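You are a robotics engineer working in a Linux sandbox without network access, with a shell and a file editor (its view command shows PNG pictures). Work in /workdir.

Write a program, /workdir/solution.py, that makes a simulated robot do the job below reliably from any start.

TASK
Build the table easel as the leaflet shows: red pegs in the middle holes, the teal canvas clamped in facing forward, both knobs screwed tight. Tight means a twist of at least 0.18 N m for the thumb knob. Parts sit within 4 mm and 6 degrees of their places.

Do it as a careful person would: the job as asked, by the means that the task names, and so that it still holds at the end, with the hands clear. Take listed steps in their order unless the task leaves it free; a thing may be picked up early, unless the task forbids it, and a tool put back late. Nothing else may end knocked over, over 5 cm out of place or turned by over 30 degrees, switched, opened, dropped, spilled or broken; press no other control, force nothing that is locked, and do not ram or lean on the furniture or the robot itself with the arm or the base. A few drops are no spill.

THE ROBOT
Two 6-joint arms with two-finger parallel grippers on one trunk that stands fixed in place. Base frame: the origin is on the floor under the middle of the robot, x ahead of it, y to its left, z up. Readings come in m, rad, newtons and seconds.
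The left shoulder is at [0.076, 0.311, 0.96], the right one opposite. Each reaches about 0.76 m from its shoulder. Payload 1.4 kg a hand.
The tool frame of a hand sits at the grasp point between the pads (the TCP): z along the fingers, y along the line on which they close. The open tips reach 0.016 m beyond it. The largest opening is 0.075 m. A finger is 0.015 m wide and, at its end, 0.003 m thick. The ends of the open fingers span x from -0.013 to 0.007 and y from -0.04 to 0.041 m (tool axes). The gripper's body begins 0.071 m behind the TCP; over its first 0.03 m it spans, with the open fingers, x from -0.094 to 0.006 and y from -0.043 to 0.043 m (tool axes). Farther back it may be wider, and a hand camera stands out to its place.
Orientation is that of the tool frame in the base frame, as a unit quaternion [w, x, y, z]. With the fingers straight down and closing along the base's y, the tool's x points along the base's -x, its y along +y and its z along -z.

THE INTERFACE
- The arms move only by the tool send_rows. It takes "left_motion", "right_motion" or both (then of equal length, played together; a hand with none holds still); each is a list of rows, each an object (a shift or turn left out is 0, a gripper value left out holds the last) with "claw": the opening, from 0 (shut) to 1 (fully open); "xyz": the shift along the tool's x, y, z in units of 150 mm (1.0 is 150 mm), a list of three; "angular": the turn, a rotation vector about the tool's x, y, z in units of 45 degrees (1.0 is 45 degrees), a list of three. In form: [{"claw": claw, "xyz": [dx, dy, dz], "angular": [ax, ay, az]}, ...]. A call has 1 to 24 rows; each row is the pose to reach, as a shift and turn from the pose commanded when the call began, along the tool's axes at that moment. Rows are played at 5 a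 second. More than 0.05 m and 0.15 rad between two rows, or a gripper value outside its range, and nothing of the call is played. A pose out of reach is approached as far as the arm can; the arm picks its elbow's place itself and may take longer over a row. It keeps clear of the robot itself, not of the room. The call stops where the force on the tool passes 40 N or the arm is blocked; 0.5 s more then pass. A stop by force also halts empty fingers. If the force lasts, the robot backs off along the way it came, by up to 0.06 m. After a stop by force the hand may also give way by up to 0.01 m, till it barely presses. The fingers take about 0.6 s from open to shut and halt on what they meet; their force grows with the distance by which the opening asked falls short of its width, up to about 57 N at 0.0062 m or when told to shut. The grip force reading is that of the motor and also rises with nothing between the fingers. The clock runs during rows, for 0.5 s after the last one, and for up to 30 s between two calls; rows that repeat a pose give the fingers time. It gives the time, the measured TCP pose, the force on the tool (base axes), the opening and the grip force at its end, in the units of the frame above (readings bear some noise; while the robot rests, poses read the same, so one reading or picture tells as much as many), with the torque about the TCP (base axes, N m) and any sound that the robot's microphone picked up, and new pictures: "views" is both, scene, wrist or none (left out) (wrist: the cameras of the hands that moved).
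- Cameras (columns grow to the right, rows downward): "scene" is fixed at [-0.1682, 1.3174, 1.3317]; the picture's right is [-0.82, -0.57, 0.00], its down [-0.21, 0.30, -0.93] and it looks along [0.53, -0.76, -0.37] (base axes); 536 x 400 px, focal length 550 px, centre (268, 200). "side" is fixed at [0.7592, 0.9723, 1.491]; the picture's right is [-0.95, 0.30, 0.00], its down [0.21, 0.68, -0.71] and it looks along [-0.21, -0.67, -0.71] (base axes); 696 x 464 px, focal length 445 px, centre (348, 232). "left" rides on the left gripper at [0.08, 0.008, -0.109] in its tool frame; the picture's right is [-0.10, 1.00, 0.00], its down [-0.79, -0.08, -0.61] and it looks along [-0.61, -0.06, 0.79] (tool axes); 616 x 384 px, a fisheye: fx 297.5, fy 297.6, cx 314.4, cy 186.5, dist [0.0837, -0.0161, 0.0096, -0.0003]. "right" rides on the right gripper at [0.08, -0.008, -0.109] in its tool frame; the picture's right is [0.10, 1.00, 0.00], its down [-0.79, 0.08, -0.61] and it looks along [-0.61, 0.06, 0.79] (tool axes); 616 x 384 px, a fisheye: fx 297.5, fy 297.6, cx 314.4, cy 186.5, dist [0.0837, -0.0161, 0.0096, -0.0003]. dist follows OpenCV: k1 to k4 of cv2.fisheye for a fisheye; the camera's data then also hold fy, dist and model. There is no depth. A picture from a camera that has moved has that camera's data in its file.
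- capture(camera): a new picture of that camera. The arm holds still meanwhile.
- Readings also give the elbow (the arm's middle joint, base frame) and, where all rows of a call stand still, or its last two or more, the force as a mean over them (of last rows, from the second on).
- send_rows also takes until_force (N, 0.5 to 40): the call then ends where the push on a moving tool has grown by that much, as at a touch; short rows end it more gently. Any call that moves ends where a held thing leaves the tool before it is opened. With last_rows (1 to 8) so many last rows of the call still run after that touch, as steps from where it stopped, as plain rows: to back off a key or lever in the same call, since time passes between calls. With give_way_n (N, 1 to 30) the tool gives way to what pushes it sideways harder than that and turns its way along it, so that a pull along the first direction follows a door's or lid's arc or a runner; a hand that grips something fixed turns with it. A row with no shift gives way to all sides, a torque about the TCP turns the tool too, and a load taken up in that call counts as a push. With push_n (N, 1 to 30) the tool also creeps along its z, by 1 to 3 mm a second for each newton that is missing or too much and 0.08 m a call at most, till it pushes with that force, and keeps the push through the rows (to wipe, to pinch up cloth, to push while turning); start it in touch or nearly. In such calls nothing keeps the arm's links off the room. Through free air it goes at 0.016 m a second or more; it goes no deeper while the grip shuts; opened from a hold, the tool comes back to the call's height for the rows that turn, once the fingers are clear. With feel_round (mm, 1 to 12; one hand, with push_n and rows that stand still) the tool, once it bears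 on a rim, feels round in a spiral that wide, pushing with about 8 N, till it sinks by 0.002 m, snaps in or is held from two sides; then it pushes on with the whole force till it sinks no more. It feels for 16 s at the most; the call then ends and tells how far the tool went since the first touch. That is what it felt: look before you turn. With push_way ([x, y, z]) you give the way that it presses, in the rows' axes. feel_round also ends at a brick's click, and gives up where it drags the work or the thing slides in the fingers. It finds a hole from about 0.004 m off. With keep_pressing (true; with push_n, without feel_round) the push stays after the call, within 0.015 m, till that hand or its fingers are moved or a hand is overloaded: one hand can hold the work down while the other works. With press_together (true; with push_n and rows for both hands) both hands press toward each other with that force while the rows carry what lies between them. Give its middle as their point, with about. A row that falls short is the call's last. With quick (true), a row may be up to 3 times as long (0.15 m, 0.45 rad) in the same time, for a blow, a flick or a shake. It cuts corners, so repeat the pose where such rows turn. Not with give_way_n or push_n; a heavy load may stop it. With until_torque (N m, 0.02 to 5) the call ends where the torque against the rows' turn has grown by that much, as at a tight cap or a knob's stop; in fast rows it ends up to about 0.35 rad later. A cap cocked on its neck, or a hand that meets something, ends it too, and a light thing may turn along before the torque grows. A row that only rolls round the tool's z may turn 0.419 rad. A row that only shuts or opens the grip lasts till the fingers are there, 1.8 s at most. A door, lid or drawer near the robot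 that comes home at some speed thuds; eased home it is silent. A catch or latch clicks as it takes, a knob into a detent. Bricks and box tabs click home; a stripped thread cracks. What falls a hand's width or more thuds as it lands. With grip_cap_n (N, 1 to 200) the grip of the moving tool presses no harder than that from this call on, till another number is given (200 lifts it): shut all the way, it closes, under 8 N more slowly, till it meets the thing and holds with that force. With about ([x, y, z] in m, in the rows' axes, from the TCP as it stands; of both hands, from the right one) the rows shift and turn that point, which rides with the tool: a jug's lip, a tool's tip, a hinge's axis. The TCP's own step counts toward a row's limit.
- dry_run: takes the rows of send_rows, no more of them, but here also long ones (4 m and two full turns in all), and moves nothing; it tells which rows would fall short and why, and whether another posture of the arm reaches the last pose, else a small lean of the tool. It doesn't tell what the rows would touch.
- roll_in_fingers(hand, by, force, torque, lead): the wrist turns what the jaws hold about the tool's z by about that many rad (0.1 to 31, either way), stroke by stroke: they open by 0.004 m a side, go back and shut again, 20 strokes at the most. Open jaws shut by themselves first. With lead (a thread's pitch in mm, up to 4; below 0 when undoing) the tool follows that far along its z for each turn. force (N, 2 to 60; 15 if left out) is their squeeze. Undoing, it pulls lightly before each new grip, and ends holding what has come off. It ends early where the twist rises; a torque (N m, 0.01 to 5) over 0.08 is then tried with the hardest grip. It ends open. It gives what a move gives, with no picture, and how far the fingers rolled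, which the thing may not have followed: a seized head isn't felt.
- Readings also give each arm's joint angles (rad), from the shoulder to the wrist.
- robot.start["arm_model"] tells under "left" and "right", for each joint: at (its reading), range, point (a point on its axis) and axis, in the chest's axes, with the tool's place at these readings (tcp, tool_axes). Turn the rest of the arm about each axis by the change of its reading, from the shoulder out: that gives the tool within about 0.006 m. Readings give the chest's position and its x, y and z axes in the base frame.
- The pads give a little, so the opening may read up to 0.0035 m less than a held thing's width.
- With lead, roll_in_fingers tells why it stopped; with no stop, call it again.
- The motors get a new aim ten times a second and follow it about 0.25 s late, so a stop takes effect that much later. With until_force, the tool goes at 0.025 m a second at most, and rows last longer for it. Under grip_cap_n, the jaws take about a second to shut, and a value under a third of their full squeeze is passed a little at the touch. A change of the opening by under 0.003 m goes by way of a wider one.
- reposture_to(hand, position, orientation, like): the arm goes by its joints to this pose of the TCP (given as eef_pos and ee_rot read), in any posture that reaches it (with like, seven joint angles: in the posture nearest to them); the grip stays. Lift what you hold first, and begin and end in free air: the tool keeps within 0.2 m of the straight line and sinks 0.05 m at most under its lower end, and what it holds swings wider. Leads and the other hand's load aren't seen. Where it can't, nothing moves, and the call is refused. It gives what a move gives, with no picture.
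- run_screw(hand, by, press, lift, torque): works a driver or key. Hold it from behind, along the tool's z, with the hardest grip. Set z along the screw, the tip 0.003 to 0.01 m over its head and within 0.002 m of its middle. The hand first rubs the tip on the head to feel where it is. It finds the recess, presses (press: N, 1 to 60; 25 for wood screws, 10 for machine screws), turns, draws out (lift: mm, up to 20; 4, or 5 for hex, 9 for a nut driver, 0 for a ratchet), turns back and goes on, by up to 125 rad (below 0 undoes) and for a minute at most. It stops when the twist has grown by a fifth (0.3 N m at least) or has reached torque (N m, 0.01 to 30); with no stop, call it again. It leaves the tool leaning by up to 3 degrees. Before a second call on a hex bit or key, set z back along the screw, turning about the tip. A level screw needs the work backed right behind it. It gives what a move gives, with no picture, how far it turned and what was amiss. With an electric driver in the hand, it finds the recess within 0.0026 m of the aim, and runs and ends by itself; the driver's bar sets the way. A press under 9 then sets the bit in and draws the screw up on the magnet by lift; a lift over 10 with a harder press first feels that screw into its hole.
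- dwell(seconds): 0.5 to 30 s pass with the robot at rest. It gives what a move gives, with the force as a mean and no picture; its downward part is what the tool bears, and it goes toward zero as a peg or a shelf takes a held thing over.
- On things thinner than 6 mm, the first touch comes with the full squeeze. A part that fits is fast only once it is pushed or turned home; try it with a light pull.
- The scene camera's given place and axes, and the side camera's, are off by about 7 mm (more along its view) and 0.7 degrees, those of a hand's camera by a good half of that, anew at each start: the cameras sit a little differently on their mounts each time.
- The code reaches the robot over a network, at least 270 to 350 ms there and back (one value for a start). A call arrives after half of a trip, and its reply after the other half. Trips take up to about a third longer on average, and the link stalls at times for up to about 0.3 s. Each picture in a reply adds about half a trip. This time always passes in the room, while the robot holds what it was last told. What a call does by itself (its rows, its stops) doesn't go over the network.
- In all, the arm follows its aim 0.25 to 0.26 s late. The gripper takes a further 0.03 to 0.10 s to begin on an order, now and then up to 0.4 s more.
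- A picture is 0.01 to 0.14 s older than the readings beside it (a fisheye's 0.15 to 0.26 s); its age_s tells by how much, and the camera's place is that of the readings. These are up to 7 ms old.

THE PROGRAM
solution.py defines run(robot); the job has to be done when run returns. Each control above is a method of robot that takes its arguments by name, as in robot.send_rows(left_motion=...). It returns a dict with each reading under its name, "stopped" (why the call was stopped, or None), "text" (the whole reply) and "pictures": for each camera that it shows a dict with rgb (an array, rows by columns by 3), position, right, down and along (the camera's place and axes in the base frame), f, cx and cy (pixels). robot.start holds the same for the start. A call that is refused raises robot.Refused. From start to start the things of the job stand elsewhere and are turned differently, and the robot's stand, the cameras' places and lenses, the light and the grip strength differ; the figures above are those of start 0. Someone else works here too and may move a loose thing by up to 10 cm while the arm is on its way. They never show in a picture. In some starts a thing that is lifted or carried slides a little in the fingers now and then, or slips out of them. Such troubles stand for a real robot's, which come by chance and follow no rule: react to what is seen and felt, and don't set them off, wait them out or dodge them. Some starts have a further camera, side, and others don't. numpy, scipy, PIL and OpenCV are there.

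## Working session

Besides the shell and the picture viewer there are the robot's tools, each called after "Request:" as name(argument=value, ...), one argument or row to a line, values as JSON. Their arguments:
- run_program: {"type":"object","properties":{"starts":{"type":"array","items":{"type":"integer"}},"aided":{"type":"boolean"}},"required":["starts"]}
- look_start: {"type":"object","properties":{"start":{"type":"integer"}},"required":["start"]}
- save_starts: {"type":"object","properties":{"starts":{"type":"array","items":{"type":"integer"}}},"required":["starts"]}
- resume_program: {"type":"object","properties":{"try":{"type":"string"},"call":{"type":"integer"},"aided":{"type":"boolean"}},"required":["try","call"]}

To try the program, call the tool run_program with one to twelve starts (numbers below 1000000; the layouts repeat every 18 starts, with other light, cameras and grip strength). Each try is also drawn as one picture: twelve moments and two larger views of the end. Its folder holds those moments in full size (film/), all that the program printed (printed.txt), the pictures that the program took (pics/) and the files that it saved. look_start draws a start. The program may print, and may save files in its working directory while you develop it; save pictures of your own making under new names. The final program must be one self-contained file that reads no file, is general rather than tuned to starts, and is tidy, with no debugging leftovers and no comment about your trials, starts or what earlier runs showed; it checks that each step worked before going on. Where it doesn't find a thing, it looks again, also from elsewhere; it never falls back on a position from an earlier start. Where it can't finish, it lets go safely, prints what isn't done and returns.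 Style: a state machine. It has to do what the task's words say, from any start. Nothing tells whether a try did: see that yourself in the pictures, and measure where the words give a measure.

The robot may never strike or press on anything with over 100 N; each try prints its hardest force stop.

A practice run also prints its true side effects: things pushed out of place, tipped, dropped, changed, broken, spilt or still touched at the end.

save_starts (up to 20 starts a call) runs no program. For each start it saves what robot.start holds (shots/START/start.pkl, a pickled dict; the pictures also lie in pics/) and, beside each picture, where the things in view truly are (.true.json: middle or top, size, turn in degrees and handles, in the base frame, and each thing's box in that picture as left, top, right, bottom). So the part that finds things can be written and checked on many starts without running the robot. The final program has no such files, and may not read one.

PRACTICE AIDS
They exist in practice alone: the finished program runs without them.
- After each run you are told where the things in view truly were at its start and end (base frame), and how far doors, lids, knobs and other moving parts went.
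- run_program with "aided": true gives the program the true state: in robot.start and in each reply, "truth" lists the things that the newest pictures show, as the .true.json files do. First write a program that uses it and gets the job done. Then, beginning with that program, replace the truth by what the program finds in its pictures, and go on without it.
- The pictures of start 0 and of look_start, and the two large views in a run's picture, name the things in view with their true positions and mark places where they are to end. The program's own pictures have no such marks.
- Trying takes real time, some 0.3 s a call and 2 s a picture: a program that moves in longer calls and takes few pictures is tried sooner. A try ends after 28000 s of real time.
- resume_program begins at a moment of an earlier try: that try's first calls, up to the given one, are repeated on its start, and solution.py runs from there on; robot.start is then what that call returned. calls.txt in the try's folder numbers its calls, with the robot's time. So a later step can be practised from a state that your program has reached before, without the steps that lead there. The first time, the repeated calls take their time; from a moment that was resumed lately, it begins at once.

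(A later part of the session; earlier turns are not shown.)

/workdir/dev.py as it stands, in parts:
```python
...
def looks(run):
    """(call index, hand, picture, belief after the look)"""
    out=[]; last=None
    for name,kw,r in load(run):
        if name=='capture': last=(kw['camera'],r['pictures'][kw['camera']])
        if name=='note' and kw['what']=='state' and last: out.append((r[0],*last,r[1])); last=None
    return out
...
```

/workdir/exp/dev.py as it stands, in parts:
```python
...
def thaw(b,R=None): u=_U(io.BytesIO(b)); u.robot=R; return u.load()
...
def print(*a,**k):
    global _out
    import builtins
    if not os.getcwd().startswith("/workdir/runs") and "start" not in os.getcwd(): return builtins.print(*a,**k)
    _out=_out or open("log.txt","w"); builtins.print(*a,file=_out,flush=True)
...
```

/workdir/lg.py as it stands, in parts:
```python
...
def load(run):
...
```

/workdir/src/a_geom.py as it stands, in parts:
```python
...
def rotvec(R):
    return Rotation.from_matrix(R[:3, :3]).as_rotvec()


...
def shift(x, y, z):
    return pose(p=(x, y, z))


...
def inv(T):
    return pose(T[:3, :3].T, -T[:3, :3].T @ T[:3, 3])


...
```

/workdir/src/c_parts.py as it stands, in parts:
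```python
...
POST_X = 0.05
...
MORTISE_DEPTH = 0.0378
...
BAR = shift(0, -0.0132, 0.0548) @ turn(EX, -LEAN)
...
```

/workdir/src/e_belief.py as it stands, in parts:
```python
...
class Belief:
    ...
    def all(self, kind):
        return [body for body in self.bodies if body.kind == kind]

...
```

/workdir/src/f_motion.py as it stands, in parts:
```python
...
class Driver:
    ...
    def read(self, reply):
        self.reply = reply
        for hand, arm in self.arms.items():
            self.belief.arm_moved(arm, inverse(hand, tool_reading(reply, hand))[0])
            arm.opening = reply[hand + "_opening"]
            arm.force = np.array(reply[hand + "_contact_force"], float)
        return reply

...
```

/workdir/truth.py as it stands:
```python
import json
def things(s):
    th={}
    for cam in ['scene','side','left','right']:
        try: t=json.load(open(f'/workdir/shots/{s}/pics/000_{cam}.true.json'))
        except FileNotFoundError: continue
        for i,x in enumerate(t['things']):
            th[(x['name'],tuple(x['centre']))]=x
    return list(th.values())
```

```bash
cd /workdir && export OMP_NUM_THREADS=1 OPENBLAS_NUM_THREADS=1; cat > tmp/m5.py <<'E'
exec(open('/workdir/dev.py').read())
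run='022_start128'
lg=load(run); calls=[x for x in lg if x[0]!='note']
last=None
for it in looks(run):
    if not 150<it[0]<440: continue
    B=thaw(it[3]); out=[]
    for u in B.all('upright'):
        if u.parent is B.foot:
            E=inv(BAR@shift(np.sign(u.local[0,3])*POST_X,0,-MORTISE_DEPTH))@u.local; out.append(E[:3,3]*1e3)
    t=[x['centre'] for x in calls[it[0]][2].get('truth',[]) if x['name']=='easel upright']
    s=str([round(o[2]/1.5) for o in out])
    if s!=last: print(it[0],it[1],*out,t)
    last=s
E
python3 tmp/m5.py;  awk '/== FIT upright 1/,/== FETCH peg/' runs/022_start128/log.txt | cut -c1-170 | tail -42; cat tmp/dryA.out tmp/dryB.out
```

```text
152 right [[0.776, -0.178, 0.88], [0.531, 0.407, 0.747]]
210 left [   0.1   -2.0   -0.6] [[0.384, -0.092, 0.747], [0.578, 0.205, 0.888]]
265 left [   0.8   -1.1   -0.1] [  -0.4    0.7    0.3] [[0.584, 0.105, 0.888], [0.578, 0.205, 0.888]]
334 left [   3.9    3.3    9.6] [  -0.5   -0.1    0.3] [[0.59, 0.106, 0.888], [0.589, 0.205, 0.888]]
337 right [   1.1    2.5   13.4] [  -0.5   -0.1    0.3] [[0.59, 0.106, 0.888], [0.589, 0.205, 0.888]]
343 left [   0.9    2.0   14.3] [  -0.4   -0.1    0.2] [[0.59, 0.106, 0.888], [0.589, 0.205, 0.888]]
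350 right [  -0.1    0.6   14.2] [  -0.5   -0.1    0.2] [[0.59, 0.106, 0.888], [0.589, 0.206, 0.888]]
402 right [  -0.0    0.8   21.2] [  -0.3    0.1    0.3] [[0.592, 0.106, 0.888], [0.592, 0.205, 0.888]]
412 right [   0.1    1.0   21.8] [  -0.3    0.1    0.3] [[0.593, 0.105, 0.89], [0.592, 0.206, 0.888]]
415 left [   0.2   -0.3   25.7] [  -0.4    0.1    0.3] [[0.594, 0.105, 0.893], [0.593, 0.206, 0.888]]
 in [   0.5    2.4   38.4    0.2   -0.2    0.4]
 adv 34.4 [  -1.8    1.9   35.2    0.2    0.0   -0.2]
 adv 28.8 [  -1.1    0.1   35.3   -0.4    0.2   -0.1]
 adv 31.3 [  -0.9   -1.6   35.2   -0.8    0.1   -0.1]
 ring 1.5 [  -2.6    1.7   34.5   -0.3   -0.1   -0.9]
 adv 30.5 [  -2.6    1.2   28.9    0.4   -0.1   -0.2]
  look l 242 lea 0.69/67 upr 0.86/94 upr 0.89/96 can 0.84/40
  look r 243 foo 0.79/105 lea 0.87/85 upr 0.78/84 upr 0.34/8 can 1.00/10 can 0.94/40 cla 0.36/74 rai 0.99/48 cup 0.86/19
seen [  -1.1    0.6   29.2    0.7   -0.1    0.4] [([0.589, 0.104, 0.916], -86.0, 13), ([0.578, 0.205, 0.888], -87.0, 13)]
  entered upright 0 [   1.1   -0.6]
 adv 24.2 [  -0.9    2.3   21.7    0.4   -0.3   -0.4]
 adv 13.7 [  -1.9    0.7   18.1   -0.1    0.1    0.3]
 adv 13.1 [  -1.5    0.7   17.7   -0.3   -0.0    0.0]
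 adv 12.7 [  -1.9    0.4   17.2   -0.5    0.2   -0.0]
 adv 12.2 [  -2.4    1.1   12.6   -0.1   -0.1   -0.2]
 adv 4.6 [  -1.8    0.8    8.2   -0.1    0.0   -0.1]
 adv 3.2 [  -1.6    0.5    6.8   -0.1    0.2    0.0]
 adv 1.8 [  -2.3    0.5    6.8   -0.2    0.2    0.1]
 adv 1.8 [  -2.0   -0.4    6.5   -0.5    0.0    0.1]
 adv 1.5 [  -1.3   -2.3    6.5   -0.5    0.1    0.3]
  look l 254 lea 0.65/72 upr 0.88/95 upr 0.89/124 can 0.76/54
  look r 255 foo 0.73/104 lea 0.86/84 upr 0.66/88 upr 0.38/11 can 1.00/9 can 0.95/39 cla 0.32/74 rai 0.99/48 cup 0.83/19
seen [  -1.2    0.7    6.4    0.8   -0.1    0.3] [([0.585, 0.104, 0.894], -86.0, 13), ([0.578, 0.205, 0.888], -87.0, 13)]
 adv 1.4 [  -1.6    3.5    0.3    0.6   -0.2   -0.1]
 adv -3.0 [  -2.3    1.7   -0.2    0.1   -0.0    0.4]
 adv -3.0 [  -1.3    0.9    0.1   -0.1   -0.1    0.3]
 adv -3.0 [  -1.6    2.4   -0.3   -0.2   -0.1   -0.1]
  look l 260 foo 0.96/11 lea 0.69/76 upr 0.84/94 upr 0.91/133 can 0.70/57
  look r 261 foo 0.75/105 lea 0.87/83 upr 0.68/80 upr 0.43/9 can 1.00/9 can 0.96/38 cla 0.31/74 rai 0.99/49 cup 0.78/19
seen [  -0.6    0.1   -0.1   -0.3    0.0    0.1] [([0.582, 0.104, 0.889], -86.0, 12), ([0.578, 0.205, 0.888], -87.0, 13)]
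  look l 265 lea 0.66/71 upr 0.80/84 upr 0.91/83 can 0.81/37
  look r 266 foo 0.79/105 lea 0.86/83 upr 0.66/87 upr 0.26/11 can 1.00/9 can 0.96/38 cla 0.38/74 rai 0.99/49 cup 0.80/19
released [  -0.9    0.6    0.1    0.6    0.3   -0.0] [([0.584, 0.105, 0.888], -87.0, 13), ([0.578, 0.205, 0.888], -87.0, 13)] [([0.573, 0.154, 0.769], -87.0, 0)]
== CHOOSE upright 1 call 266 t 736 cpu 166
== CHECK upright 1 call 266 t 736 cpu 166
  misplacement upright [   0.3    0.8    0.1] 0.7
  misplacement upright [   0.3    0.8    0.1] 0.7
== CHOOSE upright 1 call 266 t 736 cpu 166
== SWEEP peg 2 call 266 t 736 cpu 166
  far []
== CHOOSE peg 2 call 266 t 736 cpu 166
== FETCH peg 2 call 266 t 736 cpu 166
```

```bash
cd /workdir && awk '/== FIT ledge/,0' runs/022_start129/log.txt | cut -c1-190 | head -120
```

```text
== FIT ledge 4 call 276 t 670 cpu 168
  look l 279 foo 0.86/47 lea 0.77/118 led 0.89/183 upr 0.84/25 upr 0.92/38
  look r 282 foo 0.90/47 lea 0.89/48 led 0.85/144 upr 0.84/65 upr 0.89/77
  look l 284 foo 0.87/51 lea 0.78/123 led 0.89/181 upr 0.82/23 upr 0.85/31
  look r 285 foo 0.93/44 lea 0.91/47 led 0.89/146 upr 0.86/60 upr 0.93/73
lined [   1.5    2.4    5.4    0.1   -0.3   -0.0] bias [  -0.6    0.9    0.1   -2.3    3.2   -0.5]
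  look l 287 foo 0.88/51 lea 0.75/121 led 0.89/181 upr 0.80/23 upr 0.79/32
  look r 288 foo 0.93/43 lea 0.90/48 led 0.87/146 upr 0.86/61 upr 0.93/73
lined [   0.7    0.0    4.4   -0.0   -0.1    0.2] bias [  -0.7    0.8   -1.3   -2.2    2.8   -2.1]
 in [   1.1    1.1  185.4   -0.1   -0.4   -0.0]
 adv 181.4 [   1.4    1.9  179.2   -0.4   -0.5   -0.3]
 adv 172.8 [   1.4    3.0  170.4   -0.1   -0.4   -0.3]
  look l 292 foo 0.81/60 lea 0.77/122 led 0.86/176 upr 0.80/21 upr 0.84/33
  look r 293 foo 0.92/43 lea 0.85/47 led 0.88/140 upr 0.92/45 upr 0.96/60
seen [   1.6    4.9  169.4   -0.2   -0.6   -0.4] [([0.488, 0.23, 1.012], -173.0, 13)]
  entered ledge 0 [   2.2    2.8]
 adv 164.4 [   0.1    4.5  167.0    0.0    0.3    0.0]
 adv 162.0 [  -0.9    3.2  167.1    0.2    0.7    0.3]
 adv 162.1 [  -1.2    4.8  167.3    0.5    0.8    0.0]
 adv 162.3 [  -1.8    4.4  167.5    0.5    0.9    0.3]
 adv 162.5 [  -0.5    4.4  167.3    0.2    0.9    0.0]
  look l 299 foo 0.78/58 lea 0.78/125 led 0.89/171 upr 0.81/21 upr 0.85/34 cla 0.96/54
  look r 300 foo 0.91/43 lea 0.87/46 led 0.88/140 upr 0.94/43 upr 0.96/59
seen [  -0.3    6.4  167.0    0.3    0.9   -0.1] [([0.49, 0.229, 1.01], -173.0, 12)]
 adv 162.0 [  -2.4    5.4  167.3    0.1    0.9    0.1]
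 adv 162.3 [  -2.7    5.6  167.3    0.2    0.9    0.2]
 adv 162.3 [  -3.5    5.3  167.1    0.2    0.9    0.3]
  look l 304 foo 0.80/60 lea 0.75/124 led 0.89/170 upr 0.74/23 upr 0.85/35 cla 0.98/52
  look r 305 foo 0.94/43 lea 0.87/46 led 0.88/140 upr 0.92/43 upr 0.97/59
seen [  -3.1    6.5  167.2    0.2    1.0    0.1] [([0.493, 0.229, 1.01], -173.0, 12)]
 adv 162.2 [  -4.0    5.0  166.5    0.2    0.7   -0.0]
 adv 161.5 [  -4.3    5.7  166.9    0.2    0.8    0.0]
 adv 161.9 [  -4.7    4.2  166.5    0.1    0.8    0.1]
  look l 309 foo 0.79/60 lea 0.77/126 led 0.90/170 upr 0.75/21 upr 0.83/36 cla 0.96/53
  look r 310 foo 0.91/43 lea 0.87/45 led 0.89/141 upr 0.93/43 upr 0.97/59
seen [  -3.9    6.3  166.8    0.2    0.8   -0.1] [([0.494, 0.23, 1.01], -173.0, 12)]
 adv 161.8 [  -3.9    4.8  166.3   -0.1    0.5   -0.1]
 adv 161.3 [  -4.0    5.0  166.2    0.0    0.5   -0.2]
 adv 161.2 [  -4.3    5.2  166.3    0.4    0.8   -0.1]
  look l 314 foo 0.78/60 lea 0.77/126 led 0.89/170 upr 0.79/21 upr 0.84/36 cla 0.96/52
  look r 315 foo 0.92/43 lea 0.82/45 led 0.85/141 upr 0.93/43 upr 0.97/59
seen [  -4.1    6.6  166.5    0.4    1.0   -0.2] [([0.494, 0.23, 1.01], -174.0, 12)]
  look l 319 foo 0.92/21 lea 0.75/115 led 0.52/170 upr 0.65/6
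  look r 320 foo 0.93/42 lea 0.88/46 led 0.10/157 upr 0.92/40 upr 0.96/56
released [  -1.5    4.0  159.0   -3.2   -0.2   -0.2] [([0.493, 0.235, 1.005], -173.0, 25)] [([0.487, 0.254, 0.769], -173.0, 0)]
== CHOOSE ledge 4 call 320 t 751 cpu 177
== CHECK ledge 4 call 320 t 751 cpu 177
  look l 322 foo 0.13/74 lea 0.02/105 led 0.48/113 upr 0.04/94 upr 0.06/114 peg 0.04/17
  look l 323 foo 0.09/69 lea 0.78/98 led 0.14/114 upr 0.83/90 upr 0.84/111 peg 0.89/17
  look r 325 foo 0.93/142 lea 0.67/85 led 0.12/104 upr 0.81/26 upr 0.78/21
== CHOOSE ledge 4 call 325 t 763 cpu 180
== SEARCH ledge 4 call 325 t 763 cpu 180
  look l 327 foo 0.03/75 lea 0.21/56 led 0.03/112 upr 0.67/58 upr 0.07/111 peg 0.03/16
  look l 328 foo 0.77/81 lea 0.93/56 led 0.04/122 upr 0.81/94 upr 0.87/115 peg 0.87/16
  look l 330 foo 0.92/139 lea 0.75/142 led 0.23/84 upr 0.69/60 upr 0.92/39 peg 0.81/12 peg 0.87/18
  look l 334 foo 0.91/144 lea 0.72/7 upr 0.80/60 upr 0.81/55 cla 0.99/61
  look l 337 foo 0.68/120 lea 0.81/66 led 0.83/42 upr 0.94/106 upr 0.76/66 peg 0.92/12
  look l 339 foo 0.94/136 lea 0.64/24 led 0.15/74 upr 0.82/45 upr 0.84/29 cla 0.97/67 rai 1.00/71
   on easel ledge 0 0.20 427
   on easel ledge 6 0.20 421
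   on easel ledge 12 0.18 431
   on easel ledge 18 0.16 398
   on easel ledge 24 0.18 387
   on easel ledge 30 0.19 423
   on easel ledge 36 0.18 408
   on easel ledge 42 0.17 416
   on easel ledge 48 0.13 395
   on easel ledge 53 0.14 424
   on easel ledge 59 0.14 426
   on easel ledge 65 0.14 435
   on easel ledge 71 0.12 417
   on easel ledge 77 0.09 410
   on easel ledge 83 0.08 398
   on easel ledge 89 0.10 406
   on easel ledge 95 0.11 400
   on easel ledge 101 0.09 405
   on easel ledge 107 0.09 433
   on easel ledge 113 0.09 451
   on easel ledge 119 0.08 503
   on easel ledge 125 0.09 433
   on easel ledge 131 0.14 418
   on easel ledge 137 0.18 389
   on easel ledge 143 0.19 365
   on easel ledge 148 0.25 326
   on easel ledge 154 0.34 298
   on easel ledge 160 0.33 317
   on easel ledge 166 0.38 311
   on easel ledge 172 0.30 271
   on easel ledge 178 0.30 301
   on easel ledge 184 0.29 291
   on easel ledge 190 0.26 286
  look r 343 
  look l 346 foo 0.87/109 lea 1.00/47 led 0.14/84 upr 0.74/77 upr 0.76/90
  look r 349 can 0.91/56 can 0.96/26 cla 0.63/18 peg 0.84/58 cup 0.99/26 cup 0.99/21
  look l 352 lea 0.95/57
  look r 356 foo 0.95/56 lea 0.32/89 led 0.22/65 upr 0.35/9 can 0.97/80 can 0.88/80 cla 0.90/119 peg 0.97/26 cup 1.00/40 kno 0.87/33
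  look r 359 
  look r 361 foo 0.95/106 lea 0.66/123 led 0.62/13 upr 0.76/21 upr 0.83/15 rai 0.99/38
  look r 364 foo 0.87/62 lea 0.33/75 led 0.55/44 upr 0.83/38 can 0.94/82 can 0.84/63
   on easel ledge 0 0.17 679
   on easel ledge 6 0.18 709
   on easel ledge 12 0.15 689
   on easel ledge 18 0.14 664
   on easel ledge 24 0.14 659
   on easel ledge 30 0.14 696
   on easel ledge 36 0.14 685
   on easel ledge 42 0.13 667
   on easel ledge 48 0.10 645
   on easel ledge 53 0.11 658
   on easel ledge 59 0.11 649
   on easel ledge 65 0.11 654
   on easel ledge 71 0.06 637
   on easel ledge 77 0.07 664
   on easel ledge 83 0.07 648
   on easel ledge 89 0.08 642
   on easel ledge 95 0.08 643
   on easel ledge 101 0.08 657
   on easel ledge 107 0.09 685
   on easel ledge 113 0.09 703
   on easel ledge 119 0.10 757
```

```bash
cd /workdir && cat src/ga_finding.py; cat tmp/dryA.out tmp/dryB.out
```

```text
# ---------------------------------------------------------------- finding things

WHOLE_TABLE = (0.16, 0.94, -0.56, 0.88)
INVENTORY = {"foot": 1, "leaflet": 1, "ledge": 1, "upright": 2, "clamp": 1, "canvas block": 1,
             "canvas": 1, "rail": 1, "peg block": 1, "peg": 2, "knob": 2, "cup": 2}
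IN_GROOVE = shift(0, 0, 0.006)
ON_EASEL = vec(0.002, 0.002, 0.003, 0.02, 0.02, 0.015)

# The ways in which a thing may rest, each with the height at which its outline is plainest.
RESTS = {kind: [(LYING[kind], height)] for kind, height in {
    "foot": 0.026, "leaflet": 0.0, "ledge": 0.0135, "upright": 0.0135, "canvas block": 0.0,
    "clamp": 0.0165, "rail": 0.0115, "peg block": 0.025, "peg": 0.007, "knob": 0.014, "cup": 0.02}.items()}
RESTS["peg"].append((shift(0, 0, 0.026), 0.036))
SEARCH_COLOURS = {**PAINT, **dict.fromkeys(("canvas block", "peg block", "clamp"), ("brown", "maroon"))}


def silhouette(view, camera, placed):
    """The pixels that these placed shapes cover."""
    mask = np.zeros(view.image.shape[:2], np.uint8)
    for shape, T in placed:
        for solid in shape.solids:
            points = apply(inv(camera) @ T, solid.wires)
            points = points[points[:, 2] > 0.005]
            if len(points) > 2:
                cv2.fillConvexPoly(mask, cv2.convexHull(np.round(view.project(points)).astype(np.int32)), 1)
    return cv2.dilate(mask, np.ones((5, 5), np.uint8))


def colour_map(belief, views, cells, colours, see_through=()):
    """How well the pictures show these colours at each cell, where no known thing is in the way."""
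    total, weights = np.zeros((2,) + cells.shape[:2], np.float32)
    size, coarse = cells.shape[1::-1], cv2.resize(cells, None, fx=0.25, fy=0.25, interpolation=cv2.INTER_AREA)
    for view in views:
        camera = belief.camera(view)
        seen = apply(inv(camera), coarse)
        pixels = cv2.resize(view.project(seen).astype(np.float32), size)
        known = [(b.shape, b.pose) for b in belief.bodies if b.kind not in see_through]
        free = 1 - silhouette(view, camera, known + view.hands(belief)).astype(np.float32)
        weight = cv2.resize((view.inside(view.project(seen), 6) / (seen ** 2).sum(2) ** 2).astype(np.float32), size)
        weight *= sample(free, pixels)
        total += weight * sample(view.likeness(colours), pixels)
        weights += weight
    return (total + 0.3) / (weights + 1)


def stencil(kind, rest, height, pixel):
    """A thing's outline from above as a filter: plus inside it, minus round it and in its holes.
    At height 0, only the front edge of its base is meant."""
    shape = SHAPES[kind]
    middle = apply(rest, shape.middle - (height == 0) * (shape.half[1] - 0.01) * EY) * vec(1, 1, 0)
    count = int(norm((rest[:2, :3] @ shape.half)) / pixel) + 7
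    steps = np.arange(-count, count + 1) * pixel
    x, y = np.meshgrid(steps, steps, indexing="ij")
    points = apply(inv(rest), np.dstack([x, y, np.full(x.shape, height)]) + middle)
    inside = shape.depth(points) < 0
    for outline, normal in shape.rims:
        if (rest[:3, :3] @ normal)[2] > 0.9:
            inside &= Solid(np.vstack([outline + 0.05 * normal, outline - 0.05 * normal])).depth(points) > 0
    front = points[..., 1] < shape.corners[:, 1].min() + (0.02 if height == 0 else 1)
    if height == 0:
        inside = front & (np.abs(points - shape.middle) < shape.half)[..., :2].all(-1)
    away = ndimage.distance_transform_edt(~ndimage.binary_fill_holes(inside)) * pixel
    around = ~inside & front & (away < 0.013) & ((away == 0) | (away > 0.0045))
    return np.float32(inside / inside.sum() - around / around.sum()), middle


def candidates(belief, views, kind, region):
    """The poses, likeliest first, at which the pictures' colours suggest such a thing."""
    shape, found = SHAPES[kind], []
    pixel = 0.004 if shape.radius > 0.06 else 0.002
    x, y = (np.arange(4 * int((high - low) / pixel / 4)) * pixel + low for low, high in (region[:2], region[2:]))
    x, y = np.meshgrid(x, y, indexing="ij")
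    for rest, height in RESTS[kind]:
        cells = np.dstack([x, y, np.full(x.shape, TABLE_Z + height)])
        shown = colour_map(belief, views, cells, SEARCH_COLOURS[kind], ("peg block",) * (kind == "peg"))
        kernel, middle = stencil(kind, rest, height, pixel)
        count = 1 if kind in ROUND and abs(rest[2, 2]) > 0.9 else 2 * int(max(1.6 * shape.radius / pixel, 12))
        scores, yaws = np.full(x.shape, -1.0), np.zeros(x.shape)
        for yaw in np.arange(count) * 2 * np.pi / count:
            spin = cv2.getRotationMatrix2D((len(kernel) // 2,) * 2, np.degrees(yaw), 1)
            score = cv2.filter2D(shown, -1, cv2.warpAffine(kernel, spin, kernel.shape))
            yaws[score > scores], scores = yaw, np.maximum(scores, score)
        if belief.table:
            scores[belief.table.depth(cells) > -0.005] = -1
        peaks = (scores > 0.2) & (scores == ndimage.maximum_filter(scores, 2 * int(0.012 / pixel) + 1))
        found += [(scores[i, j], flat(x[i, j], y[i, j], TABLE_Z, yaws[i, j]), shift(*-middle) @ rest)
                  for i, j in np.argwhere(peaks)]
    return sorted(found, key=lambda item: -item[0])


def rest_doubt(kind, T):
    tilt = 0.05 if kind == "leaflet" or kind == "peg" and T[2, 2] > 0.9 else 0.001
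    size = SHAPES[kind].radius
    return vec(0.002 + 0.02 * size, 0.002 + 0.02 * size, 0.0002 + tilt / 30, tilt, tilt, 0.0018 / size + 0.02)


def best_views(belief, views, kind, T, count):
    """The views that show most of such a thing at T."""
    def lines(view):
        camera = belief.camera(view)
        outline = Outline(view, camera, SHAPES[kind], T, T[:3, 3], belief.scenery(view), [])
        return outline.weight.sum()
    return sorted(views, key=lines, reverse=True)[:count]


def support(belief, views, kind, T, doubt):
    """How many lines of such a thing's outline at T the views bear out, and how many it has."""
    body = belief.suppose(kind, T, doubt)
    fits = [belief.fit(view, body) for view in views]
    return sum(fit.evidence for fit in fits), sum(fit.lines for fit in fits)


def find(belief, views, kind, region=WHOLE_TABLE):
    """The pose of one more thing of this kind that the views show on the table, or None."""
    if kind == "canvas":
        return find_canvas(belief, views)
    best, options = (0.0, None), candidates(belief, views, kind, region)[:4]
    for yaws in ([0], [-0.35, -0.17, 0.17, 0.35]):
        for score, spot, rest in options if best[1] is None else []:
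            if score > 0.7 * options[0][0]:
                telling = best_views(belief, views, kind, spot @ rest, 3)
                flips = kind in ("foot", "ledge", "upright", "clamp") or kind == "peg" and rest[2, 2] < 0.9
                for yaw, flip in itertools.product(yaws, (0, np.pi)[:1 + flips]):
                    T = spot @ turn(EZ, yaw + flip) @ rest
                    evidence, lines = support(belief, telling, kind, T, rest_doubt(kind, T))
                    quality = evidence / (lines + 3)
                    print("   cand", kind, "%.2f %.2f %d" % (score, quality, lines), T[:3, 3] * 1e3, np.degrees(yaw_of(T)).round())  #D
                    best = max(best, (quality * score ** 0.5 * (quality > 0.45), T), key=lambda item: item[0])
    return best[1]


def find_on_easel(belief, views, place, depths):
    """The pose at which the views show a part on its way into this place, or None."""
    seat, best = belief.foot.pose @ place.local, (FAIR_FIT, None)
    for depth in depths:
        T = seat @ shift(0, 0, depth)
        evidence, lines = support(belief, views, place.kind, T, ON_EASEL)
        print("   on easel", place.kind, "%.0f %.2f %d" % (depth * 1e3, evidence / (lines + 3), lines))  #D
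        best = max(best, (evidence / (lines + 3), T), key=lambda item: item[0])
    return best[1]


def learn_from(belief, views, body):
    for view in views:
        fit = belief.fit(view, body)
        if fit.good:
            belief.learn(fit)


def settle_on(belief, views, kind, T):
    """Add a thing at about T, and learn from all the views that show it."""
    order = best_views(belief, views, kind, T, len(views))
    learn_from(belief, order, belief.add(kind, T, rest_doubt(kind, T)))


def find_again(belief, views, body, region, place=None):
    """Put a lost body where the views show it: at this place of the easel, if one is given, or
    on the table. Tells whether they do."""
    with belief.lacking([body] + belief.riders(body)):
        depths = np.linspace(0, place.entry, 2 + int(place.entry / 0.006)) if place else []
        on_easel = place and find_on_easel(belief, views, place, depths)
        T = find(belief, views, body.kind, region) if on_easel is None else on_easel
    if T is None:
        return False
    if on_easel is None:
        belief.put(body, None, T, rest_doubt(body.kind, T))
    else:
        belief.put(body, belief.foot, T, ON_EASEL)
    learn_from(belief, best_views(belief, views, body.kind, T, len(views)), body)
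    return True


def find_first_foot(belief, views):
    """Find the foot before the arms' errors are known: in the one picture that shows it best."""
    scores = [(candidates(belief, [view], "foot", (0.2, 0.9, -0.3, 0.7)) + [(0,)])[0][0] for view in views]
    for k in np.argsort(scores)[::-1][:3]:
        T = find(belief, [views[k]], "foot")
        if T is not None:
            settle_on(belief, [views[k]], "foot", T)
            foot = belief.foot
            belief.loosen(foot, (0.02, 0.02, 0, 0, 0, 0.06))
            learn_from(belief, [views[k]] + [views[j] for j in np.argsort(scores)[::-1] if j != k], foot)
            return foot
    return None


def find_canvas(belief, views):
    """The canvas stands in its block's groove; its teal face tells which way round."""
    best = 0.15, None
    x, z = np.meshgrid(np.linspace(-0.06, 0.06, 24), np.linspace(0.03, 0.09, 12))
    for block in belief.all("canvas block"):
        for T in (block.pose @ IN_GROOVE, block.pose @ turn(EZ, np.pi) @ IN_GROOVE):
            face = apply(T, np.dstack([x, np.full(x.shape, -0.008), z]))
            facing = [view for view in views if apply(inv(T), belief.camera(view)[:3, 3])[1] < -0.03]
            teal = colour_map(belief, facing, face, ("teal",), ("canvas block",)).mean() * bool(facing)
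            print("   teal", teal)  #D
            best = max(best, (teal, T), key=lambda item: item[0])
    return best[1]


def take_stock(belief, views):
    """Find in the views what is still missing of the inventory; tells which kinds remain missing."""
    if not belief.all("foot") and not find_first_foot(belief, views):
        return list(INVENTORY)
    belief.table = table_outline(belief, views)
    for kind, count in INVENTORY.items():
        for _ in range(count - len(belief.all(kind))):
            T = find(belief, views, kind)
            if T is not None:
                settle_on(belief, views, kind, T)
    return [kind for kind, count in INVENTORY.items() if len(belief.all(kind)) < count]
0 cpu 193 robot 1274 push 4 slide 2 clear 0 take 18 troubles 0 The easel is built.
```

```bash
cd /workdir && awk '/== FIT peg 3/,0' runs/022_start122/log.txt | grep -v "on easel\|  look \|cand " | cut -c1-190 | head -130
```

```text
== FIT peg 3 call 301 t 754 cpu 180
lined [   4.7   -1.9    5.7    0.7   -0.1    0.5] bias [  -1.6   -0.9    0.7   -3.3   -0.3   -1.2]
lined [   2.4   -0.2    5.1    0.5   -0.3    0.0] bias [  -0.2   -0.1   -2.0   -0.9   -0.1   -1.3]
lined [   0.4   -0.7    6.5   -0.0    0.1   -0.2] bias [  -0.5   -0.0   -2.8    0.6   -0.7   -1.0]
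 in [  -0.3   -0.9   19.5   -0.4   -0.0    0.1]
 adv 15.5 [   0.0   -1.2   18.8   -0.6    0.2    0.4]
 adv 14.8 [   0.1   -1.6   18.5   -0.6    0.2    0.3]
 ring 1.5 [  -0.6    0.8   18.5   -0.5    0.2   -0.5]
 ring 2.5 [  -0.9    1.8   18.7   -0.1    0.1   -0.8]
 ring 3.5 [  -1.1    3.0   18.4   -0.1    0.1   -0.6]
 ring 4.5 [  -0.0    4.6   18.1   -0.2    0.1   -0.8]
 ring 2.0 [  -1.2    1.9   18.1   -0.3   -0.3   -0.7]
 ring 3.0 [  -1.8    4.8   17.8   -0.1   -0.1   -0.8]
 adv 13.8 [  -1.7    2.5   17.8   -0.8    0.2    0.5]
 adv 13.8 [  -1.7    2.1   17.7   -0.8    0.2    0.3]
lined [  -1.3    0.3    5.0    0.3   -0.2   -0.1] bias [  -0.0   -0.5   -1.4   -0.4   -1.0   -1.1]
 in [   1.9    0.2   18.1    0.2    0.0    0.2]
 adv 14.1 [   1.1   -0.7   17.8   -0.1    0.1    0.4]
 adv 13.8 [   1.3   -2.1   17.0   -0.7    0.2    0.3]
 ring 1.5 [  -0.4    2.0   17.1   -0.2   -0.0   -0.6]
 adv 13.1 [  -0.2    0.4   17.2   -0.8    0.0    0.4]
 adv 13.2 [  -0.0    0.4   17.2   -0.8    0.2    0.3]
 ring 2.5 [   0.3    4.2   17.1    0.1   -0.1   -0.6]
 adv 13.1 [   0.3    3.8   17.1   -0.5    0.1    0.3]
 adv 13.1 [   0.4    2.3   17.0   -0.6    0.3    0.1]
 ring 3.5 [   0.7    5.9   17.0    0.3   -0.2   -0.6]
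 adv 13.0 [   1.9    4.1   16.8   -0.7    0.2    0.3]
 adv 12.8 [   1.2    4.7   16.7   -0.7    0.2    0.3]
 ring 4.5 [   0.7    7.3   16.8    0.4   -0.3   -0.8]
 adv 12.8 [   0.7    4.1   16.9   -0.7    0.3    0.1]
 adv 12.9 [   0.5    4.4   16.7   -0.6    0.4    0.2]
 ring 2.0 [  -1.5    6.2   16.9    0.1   -0.4   -0.6]
 adv 12.9 [  -0.3    4.1   16.7   -0.5    0.2    0.1]
 adv 12.7 [  -0.4    3.8   16.7   -0.7    0.2    0.1]
 ring 3.0 [  -0.9    5.0   17.0   -0.0   -0.3   -0.7]
 adv 13.0 [   0.1    3.7   16.7   -0.5    0.1    0.1]
 adv 12.7 [   0.2    3.3   16.5   -0.7    0.1    0.4]
lined [  -2.6   -0.8    7.3    0.2   -0.2   -0.3] bias [   0.6   -0.7   -0.2   -0.9   -1.9   -1.1]
lined [   0.9   -1.3    7.9    0.2    0.1    0.2] bias [   0.6   -0.8   -0.3   -0.8   -1.5   -0.6]
 in [   0.3   -0.5   18.6   -0.1    0.1    0.1]
 adv 14.6 [   0.7   -0.8   18.1   -0.4    0.3    0.3]
 adv 14.1 [   0.7   -1.0   18.0   -0.6    0.3    0.3]
 ring 1.5 [  -0.2    2.9   18.1   -0.2   -0.0   -0.6]
 ring 2.5 [   0.7    3.1   17.9    0.0    0.2   -0.7]
 adv 13.9 [   1.5    1.8   17.7   -0.8    0.4    0.2]
 adv 13.7 [   0.8    1.5   17.6   -1.1    0.2    0.1]
 ring 3.5 [  -0.6    4.8   17.5   -0.1   -0.1   -0.8]
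 adv 13.5 [  -0.1    3.4   17.4   -0.6    0.3    0.3]
 adv 13.4 [  -0.3    3.5   17.3   -0.6    0.3    0.1]
 ring 4.5 [   1.5    6.1   16.8    0.2   -0.0   -0.5]
 adv 12.8 [   1.8    4.3   16.9   -0.5    0.4    0.3]
 adv 12.9 [   1.4    3.5   17.0   -0.6    0.3    0.3]
 ring 2.0 [   0.7    4.2   17.1    0.1   -0.0   -0.7]
 adv 13.1 [   1.3    3.1   16.7   -0.5    0.4    0.2]
 adv 12.7 [   0.8    1.5   16.9   -1.0    0.2    0.1]
 ring 3.0 [  -0.2    4.6   16.8    0.0   -0.2   -0.6]
 adv 12.8 [   0.6    4.1   16.4   -0.5    0.3    0.4]
 adv 12.4 [   0.2    2.9   16.3   -0.7    0.3    0.2]
lined [  -0.6    1.7    5.6    0.0    0.0   -0.2] bias [   0.6   -0.0   -0.3   -0.3   -1.2   -0.6]
lined [   0.0    0.0    6.7   -0.2   -0.1   -0.1] bias [   0.9    0.5   -0.7    0.4   -1.0   -0.6]
 in [   1.1   -0.6   17.9   -0.1   -0.1    0.2]
 adv 13.9 [   0.3   -1.4   17.0   -0.5    0.2    0.3]
 adv 13.0 [   0.8   -2.8   16.9   -0.7    0.3    0.4]
 ring 1.5 [   0.7    0.5   16.9   -0.1   -0.1   -0.4]
 adv 12.9 [   1.2   -1.7   17.0   -0.8    0.3    0.3]
 adv 13.0 [   0.8   -1.4   16.8   -0.8    0.2    0.1]
 ring 2.5 [   0.9    1.8   16.6    0.0    0.0   -0.8]
 adv 12.6 [   1.4    0.1   16.8   -0.6    0.3    0.3]
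 adv 12.8 [   0.7   -0.3   16.9   -0.7    0.2    0.3]
 ring 3.5 [   3.4    5.0   16.8    0.3   -0.2   -0.4]
 adv 12.8 [   3.3    3.1   16.8   -0.6    0.3    0.3]
 adv 12.8 [   3.0    2.0   16.5   -0.7    0.1    0.4]
 ring 4.5 [  -2.3    6.2   16.5    0.1   -0.0   -0.9]
 adv 12.5 [  -2.1    3.5   16.2   -0.4    0.3    0.2]
 adv 12.2 [  -1.3    1.1   16.3   -0.6    0.3    0.1]
 ring 2.0 [   0.9    3.9   16.7    0.2   -0.3   -0.7]
 adv 12.7 [   1.8    2.6   16.2   -0.6    0.3    0.3]
 adv 12.2 [   1.3    1.8   16.5   -0.8    0.2   -0.1]
 ring 3.0 [   1.7    4.0   16.4    0.3   -0.3   -0.3]
 adv 12.4 [   3.2    2.2   16.3   -0.7    0.1    0.2]
 adv 12.3 [   2.5    0.6   16.0   -0.9    0.3    0.4]
lined [  -0.4   -0.7    7.9   -0.3   -0.2   -0.1] bias [   0.6    0.5   -0.9    0.8   -0.7   -0.1]
 in [  -0.4   -0.6   17.2    0.0    0.1   -0.0]
 adv 13.2 [  -0.0   -0.9   16.3   -0.3    0.3    0.3]
 adv 12.3 [   0.3   -1.8   16.0   -0.8    0.5    0.4]
 ring 1.5 [   1.5    1.0   16.3   -0.1   -0.4   -0.4]
 adv 12.3 [   2.0   -0.9   15.8   -0.5    0.3    0.3]
 adv 11.8 [   2.3   -1.6   15.6   -0.9    0.3    0.3]
 ring 2.5 [   0.7    5.0   16.0    0.5   -0.2   -0.7]
 adv 12.0 [   1.4    3.9   15.5   -0.7    0.4    0.2]
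 adv 11.5 [   1.5    3.4   15.4   -0.9    0.2    0.3]
 ring 3.5 [   2.3    3.6   15.8    0.0   -0.3   -0.4]
 adv 11.8 [   3.2    2.0   15.6   -0.7    0.3    0.4]
 adv 11.6 [   3.1    0.7   15.4   -0.8    0.2    0.4]
 ring 4.5 [   1.3    6.0   15.6    0.4   -0.2   -0.6]
 adv 11.6 [   1.9    3.8   15.4   -0.6    0.4    0.2]
 adv 11.4 [   2.0    2.2   15.3   -0.7    0.4    0.3]
 ring 2.0 [   0.6    5.2   15.5    0.3   -0.3   -0.9]
 adv 11.5 [   2.1    4.0   14.9   -0.6    0.4    0.1]
 adv 10.9 [   2.0    2.2   15.3   -1.1    0.3    0.3]
 ring 3.0 [   0.4    2.2   15.5    0.2   -0.3   -0.6]
 adv 11.5 [   1.0    0.4   14.8   -0.7    0.4    0.2]
 adv 10.8 [   1.2    0.1   14.9   -0.9    0.3    0.4]
Trouble while trying to put the held part into its place: the peg does not go into its place
   at enter:2570 < install:2613 < fit:3474
== RECOVER peg 3 call 436 t 1083 cpu 197
== FIT peg 3 call 437 t 1086 cpu 197
Trouble while trying to put the held part into its place: the peg cannot go into its place as it is held
   at choose_spin:2495 < approach:2500 < install:2612 < fit:3474
== RECOVER peg 3 call 437 t 1086 cpu 197
== CHOOSE peg 3 call 438 t 1088 cpu 197
== PUT_DOWN peg 3 call 438 t 1088 cpu 197
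== CHOOSE peg 3 call 448 t 1114 cpu 202
== FETCH peg 3 call 448 t 1114 cpu 202
  fetch peg 0.72 False
  take peg 0.97 left 5 skew 0 
  grip miss [   2.6   -1.2   -1.5    0.3    0.4    0.3]
  opening 12.9
  in hand change [   0.1   -0.1    0.5    0.2   -0.2   -0.0]
== FIT peg 3 call 459 t 1140 cpu 205
lined [  -1.6   -0.1    6.6   -0.2    0.2   -0.4] bias [  -0.9    1.6   -2.9    5.5    0.7    0.0]
 in [   1.2    0.2   14.7    0.3   -0.1    0.3]
 adv 10.7 [   1.3    0.2    6.9    0.5   -0.4    0.1]
seen [  -0.1   -0.0    8.0    0.6   -0.2   -0.1] [([0.572, 0.263, 0.827], 22.0, 82), ([0.472, 0.251, 0.81], -169.0, 78)]
  entered peg 0 [   0.1    0.2]
 adv 3.0 [   1.6    0.6   -1.1    0.7   -0.3    0.2]
seen [   0.1   -0.1   -0.0    0.6   -0.3    0.1] [([0.572, 0.263, 0.827], 22.0, 82), ([0.474, 0.243, 0.808], -169.0, 78)]
released [   0.6   -1.2    0.1    0.9    0.9    0.1] [([0.572, 0.263, 0.827], 22.0, 82), ([0.474, 0.244, 0.808], -168.0, 82)] [([0.526, 0.24, 0.769], -167.0, 0)]
== CHOOSE peg 3 call 479 t 1177 cpu 211
== CHECK peg 3 call 479 t 1177 cpu 211
```

```bash
cd /workdir && export OMP_NUM_THREADS=1 OPENBLAS_NUM_THREADS=1; cat > tmp/m5.py <<'E'
exec(open('/workdir/dev.py').read())
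for run in sorted(glob.glob('/workdir/runs/022_start*')):
  lg=load(run); calls=[x for x in lg if x[0]!='note']
  last=None; print(run[-3:]); n=0
  for nm,kw,r in lg:
    if nm!='note' or kw['what']!='state': continue
    B=thaw(r[1]); out=[]
    for u in B.all('upright'):
        if u.parent is B.foot:
            E=inv(BAR@shift(np.sign(u.local[0,3])*POST_X,0,-MORTISE_DEPTH))@u.local; out.append(np.r_[E[:3,3]*1e3,np.degrees(rotvec(E))[:2]])
    t=[x['centre'][2] for x in calls[r[0]][2].get('truth',[]) if x['name']=='easel upright']
    s=str([round(o[2]/4) for o in out])
    if s!=last and any(abs(o[2])>2 for o in out) and n<5: print('  ',r[0],*out,t); n+=1
    last=s
E
python3 tmp/m5.py; cat tmp/dryA.out tmp/dryB.out; tail -n 3 tmp/dry9.txt
```

```text
118
119
120
121
   410 [   0.8    0.1    0.3    0.1   -0.9] [  -0.3   -0.1   -2.8    0.3    0.0] [0.888, 0.888]
122
   169 [  -8.7    6.3   -6.6   -4.2   -3.4] [0.888, 0.925]
   192 [   0.4   -0.3  -19.6   -0.9    0.8] [0.888, 0.747]
   213 [  -0.0   -1.3  -18.0    0.2    0.9] [0.888, 0.947]
   216 [  -0.1   -0.9  -18.8    0.1    0.9] [0.888, 0.946]
   235 [  -0.2   -0.0    0.8   -0.1    0.1] [  -0.4   -0.6  -19.5    0.1    0.9] [0.888, 0.888]
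123
   408 [   3.2    0.1   -2.7    5.8    0.3] [   0.0   -0.6   -0.2   -0.7    1.1] [0.888, 0.888]
   414 [   4.5   -0.1   -9.5    3.0    0.7] [   0.1   -0.6   -0.2   -0.6    1.1] [0.888, 0.888]
   418 [   4.6   -0.1  -10.1    3.0    0.5] [   0.1   -0.6   -0.2   -0.6    1.1] [0.888, 0.888]
   422 [   5.7   -0.2   -3.7    2.0    0.7] [   0.1   -0.6   -0.2   -0.6    1.1] [0.888, 0.888]
   1039 [   0.8   -0.4    0.6    0.5   -0.5] [   0.5   -2.1   -3.4    2.3   -6.3] [0.894, 0.894]
124
   973 [   0.8    0.0    0.3   -0.5    0.1] [   1.2    0.2    3.1   -0.7    0.7] [0.888, 0.888]
   998 [   0.8    0.1    0.2   -0.5    0.1] [   3.8   -0.4    2.0    0.7    1.9] [0.888, 0.888]
   1001 [   0.8    0.1    0.2   -0.5    0.1] [   3.8   -0.5    2.0    0.6    1.9] [0.888, 0.888]
125
   338 [  -1.2   -1.8   -2.1   -0.4   -0.2] [  -1.3    0.7    0.4   -0.2   -0.7] [0.888, 0.888]
   938 [   1.3   -1.6    3.0    1.7    0.8] [  -0.5   -0.3    0.7   -0.4   -0.7] [0.888, 0.888]
126
   600 [  -0.6   -0.9    0.5    0.1    0.7] [   0.2   -0.6   -7.6   -1.5    0.6] [0.888, 0.888]
   724 [  -0.6   -0.8    0.5    0.1    0.6] [   0.1   -0.6   -5.6    0.1    0.3] [0.888, 0.888]
127
   167 [   0.8    0.0    0.2   -0.5    0.2] [   0.2   -1.5    3.5   -0.6    0.2] [0.888, 0.891]
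   227 [   0.6    0.1    0.3   -0.4    0.2] [  -1.4    0.2   -2.1   -0.0   -0.1] [0.888, 0.888]
   228 [   0.7    0.0    0.2   -0.5    0.2] [  -0.2   -0.1   -6.2   -0.3   -0.0] [0.888, 0.888]
   541 [   0.1    0.1   -2.4   -0.6   -1.4] [  -2.3    0.6    1.1   -0.5   -1.4] [0.888, 0.888]
   724 [   0.3    1.0   -2.9   -0.4    2.1] [  -0.8   -0.5    0.2   -0.4   -0.4] [0.888, 0.888]
128
   334 [   3.9    3.3    9.6   -5.4   -0.8] [  -0.5   -0.1    0.3    0.1    0.9] [0.888, 0.888]
   337 [   1.1    2.5   13.4    0.2   -1.2] [  -0.5   -0.1    0.3    0.1    0.9] [0.888, 0.888]
   341 [   0.9    2.3   14.1    0.5   -0.3] [  -0.5   -0.1    0.3    0.2    0.9] [0.888, 0.888]
   360 [  -0.0    0.4   14.0    0.3   -0.8] [  -0.4   -0.1    0.2    0.2    0.8] [0.888, 0.888]
   399 [   0.2    0.5   14.0    0.5   -1.0] [  -0.3    0.1    0.3    0.2    0.8] [0.888, 0.888]
129
   166 [   0.1   -0.3    4.2   -0.2    1.4] [   0.2    0.1    0.2   -0.1    1.0] [0.893, 0.89]
0 cpu 193 robot 1274 push 4 slide 2 clear 0 take 18 troubles 0 The easel is built.
9 cpu 205 robot 1374 push 2 slide 6 clear 0 take 18 troubles 1 The easel is built.
  misplacement cup [   0.0   -0.0   -0.0] 0.0
  misplacement cup [   0.0   -0.0   -0.0] 0.0
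The easel is built.
```

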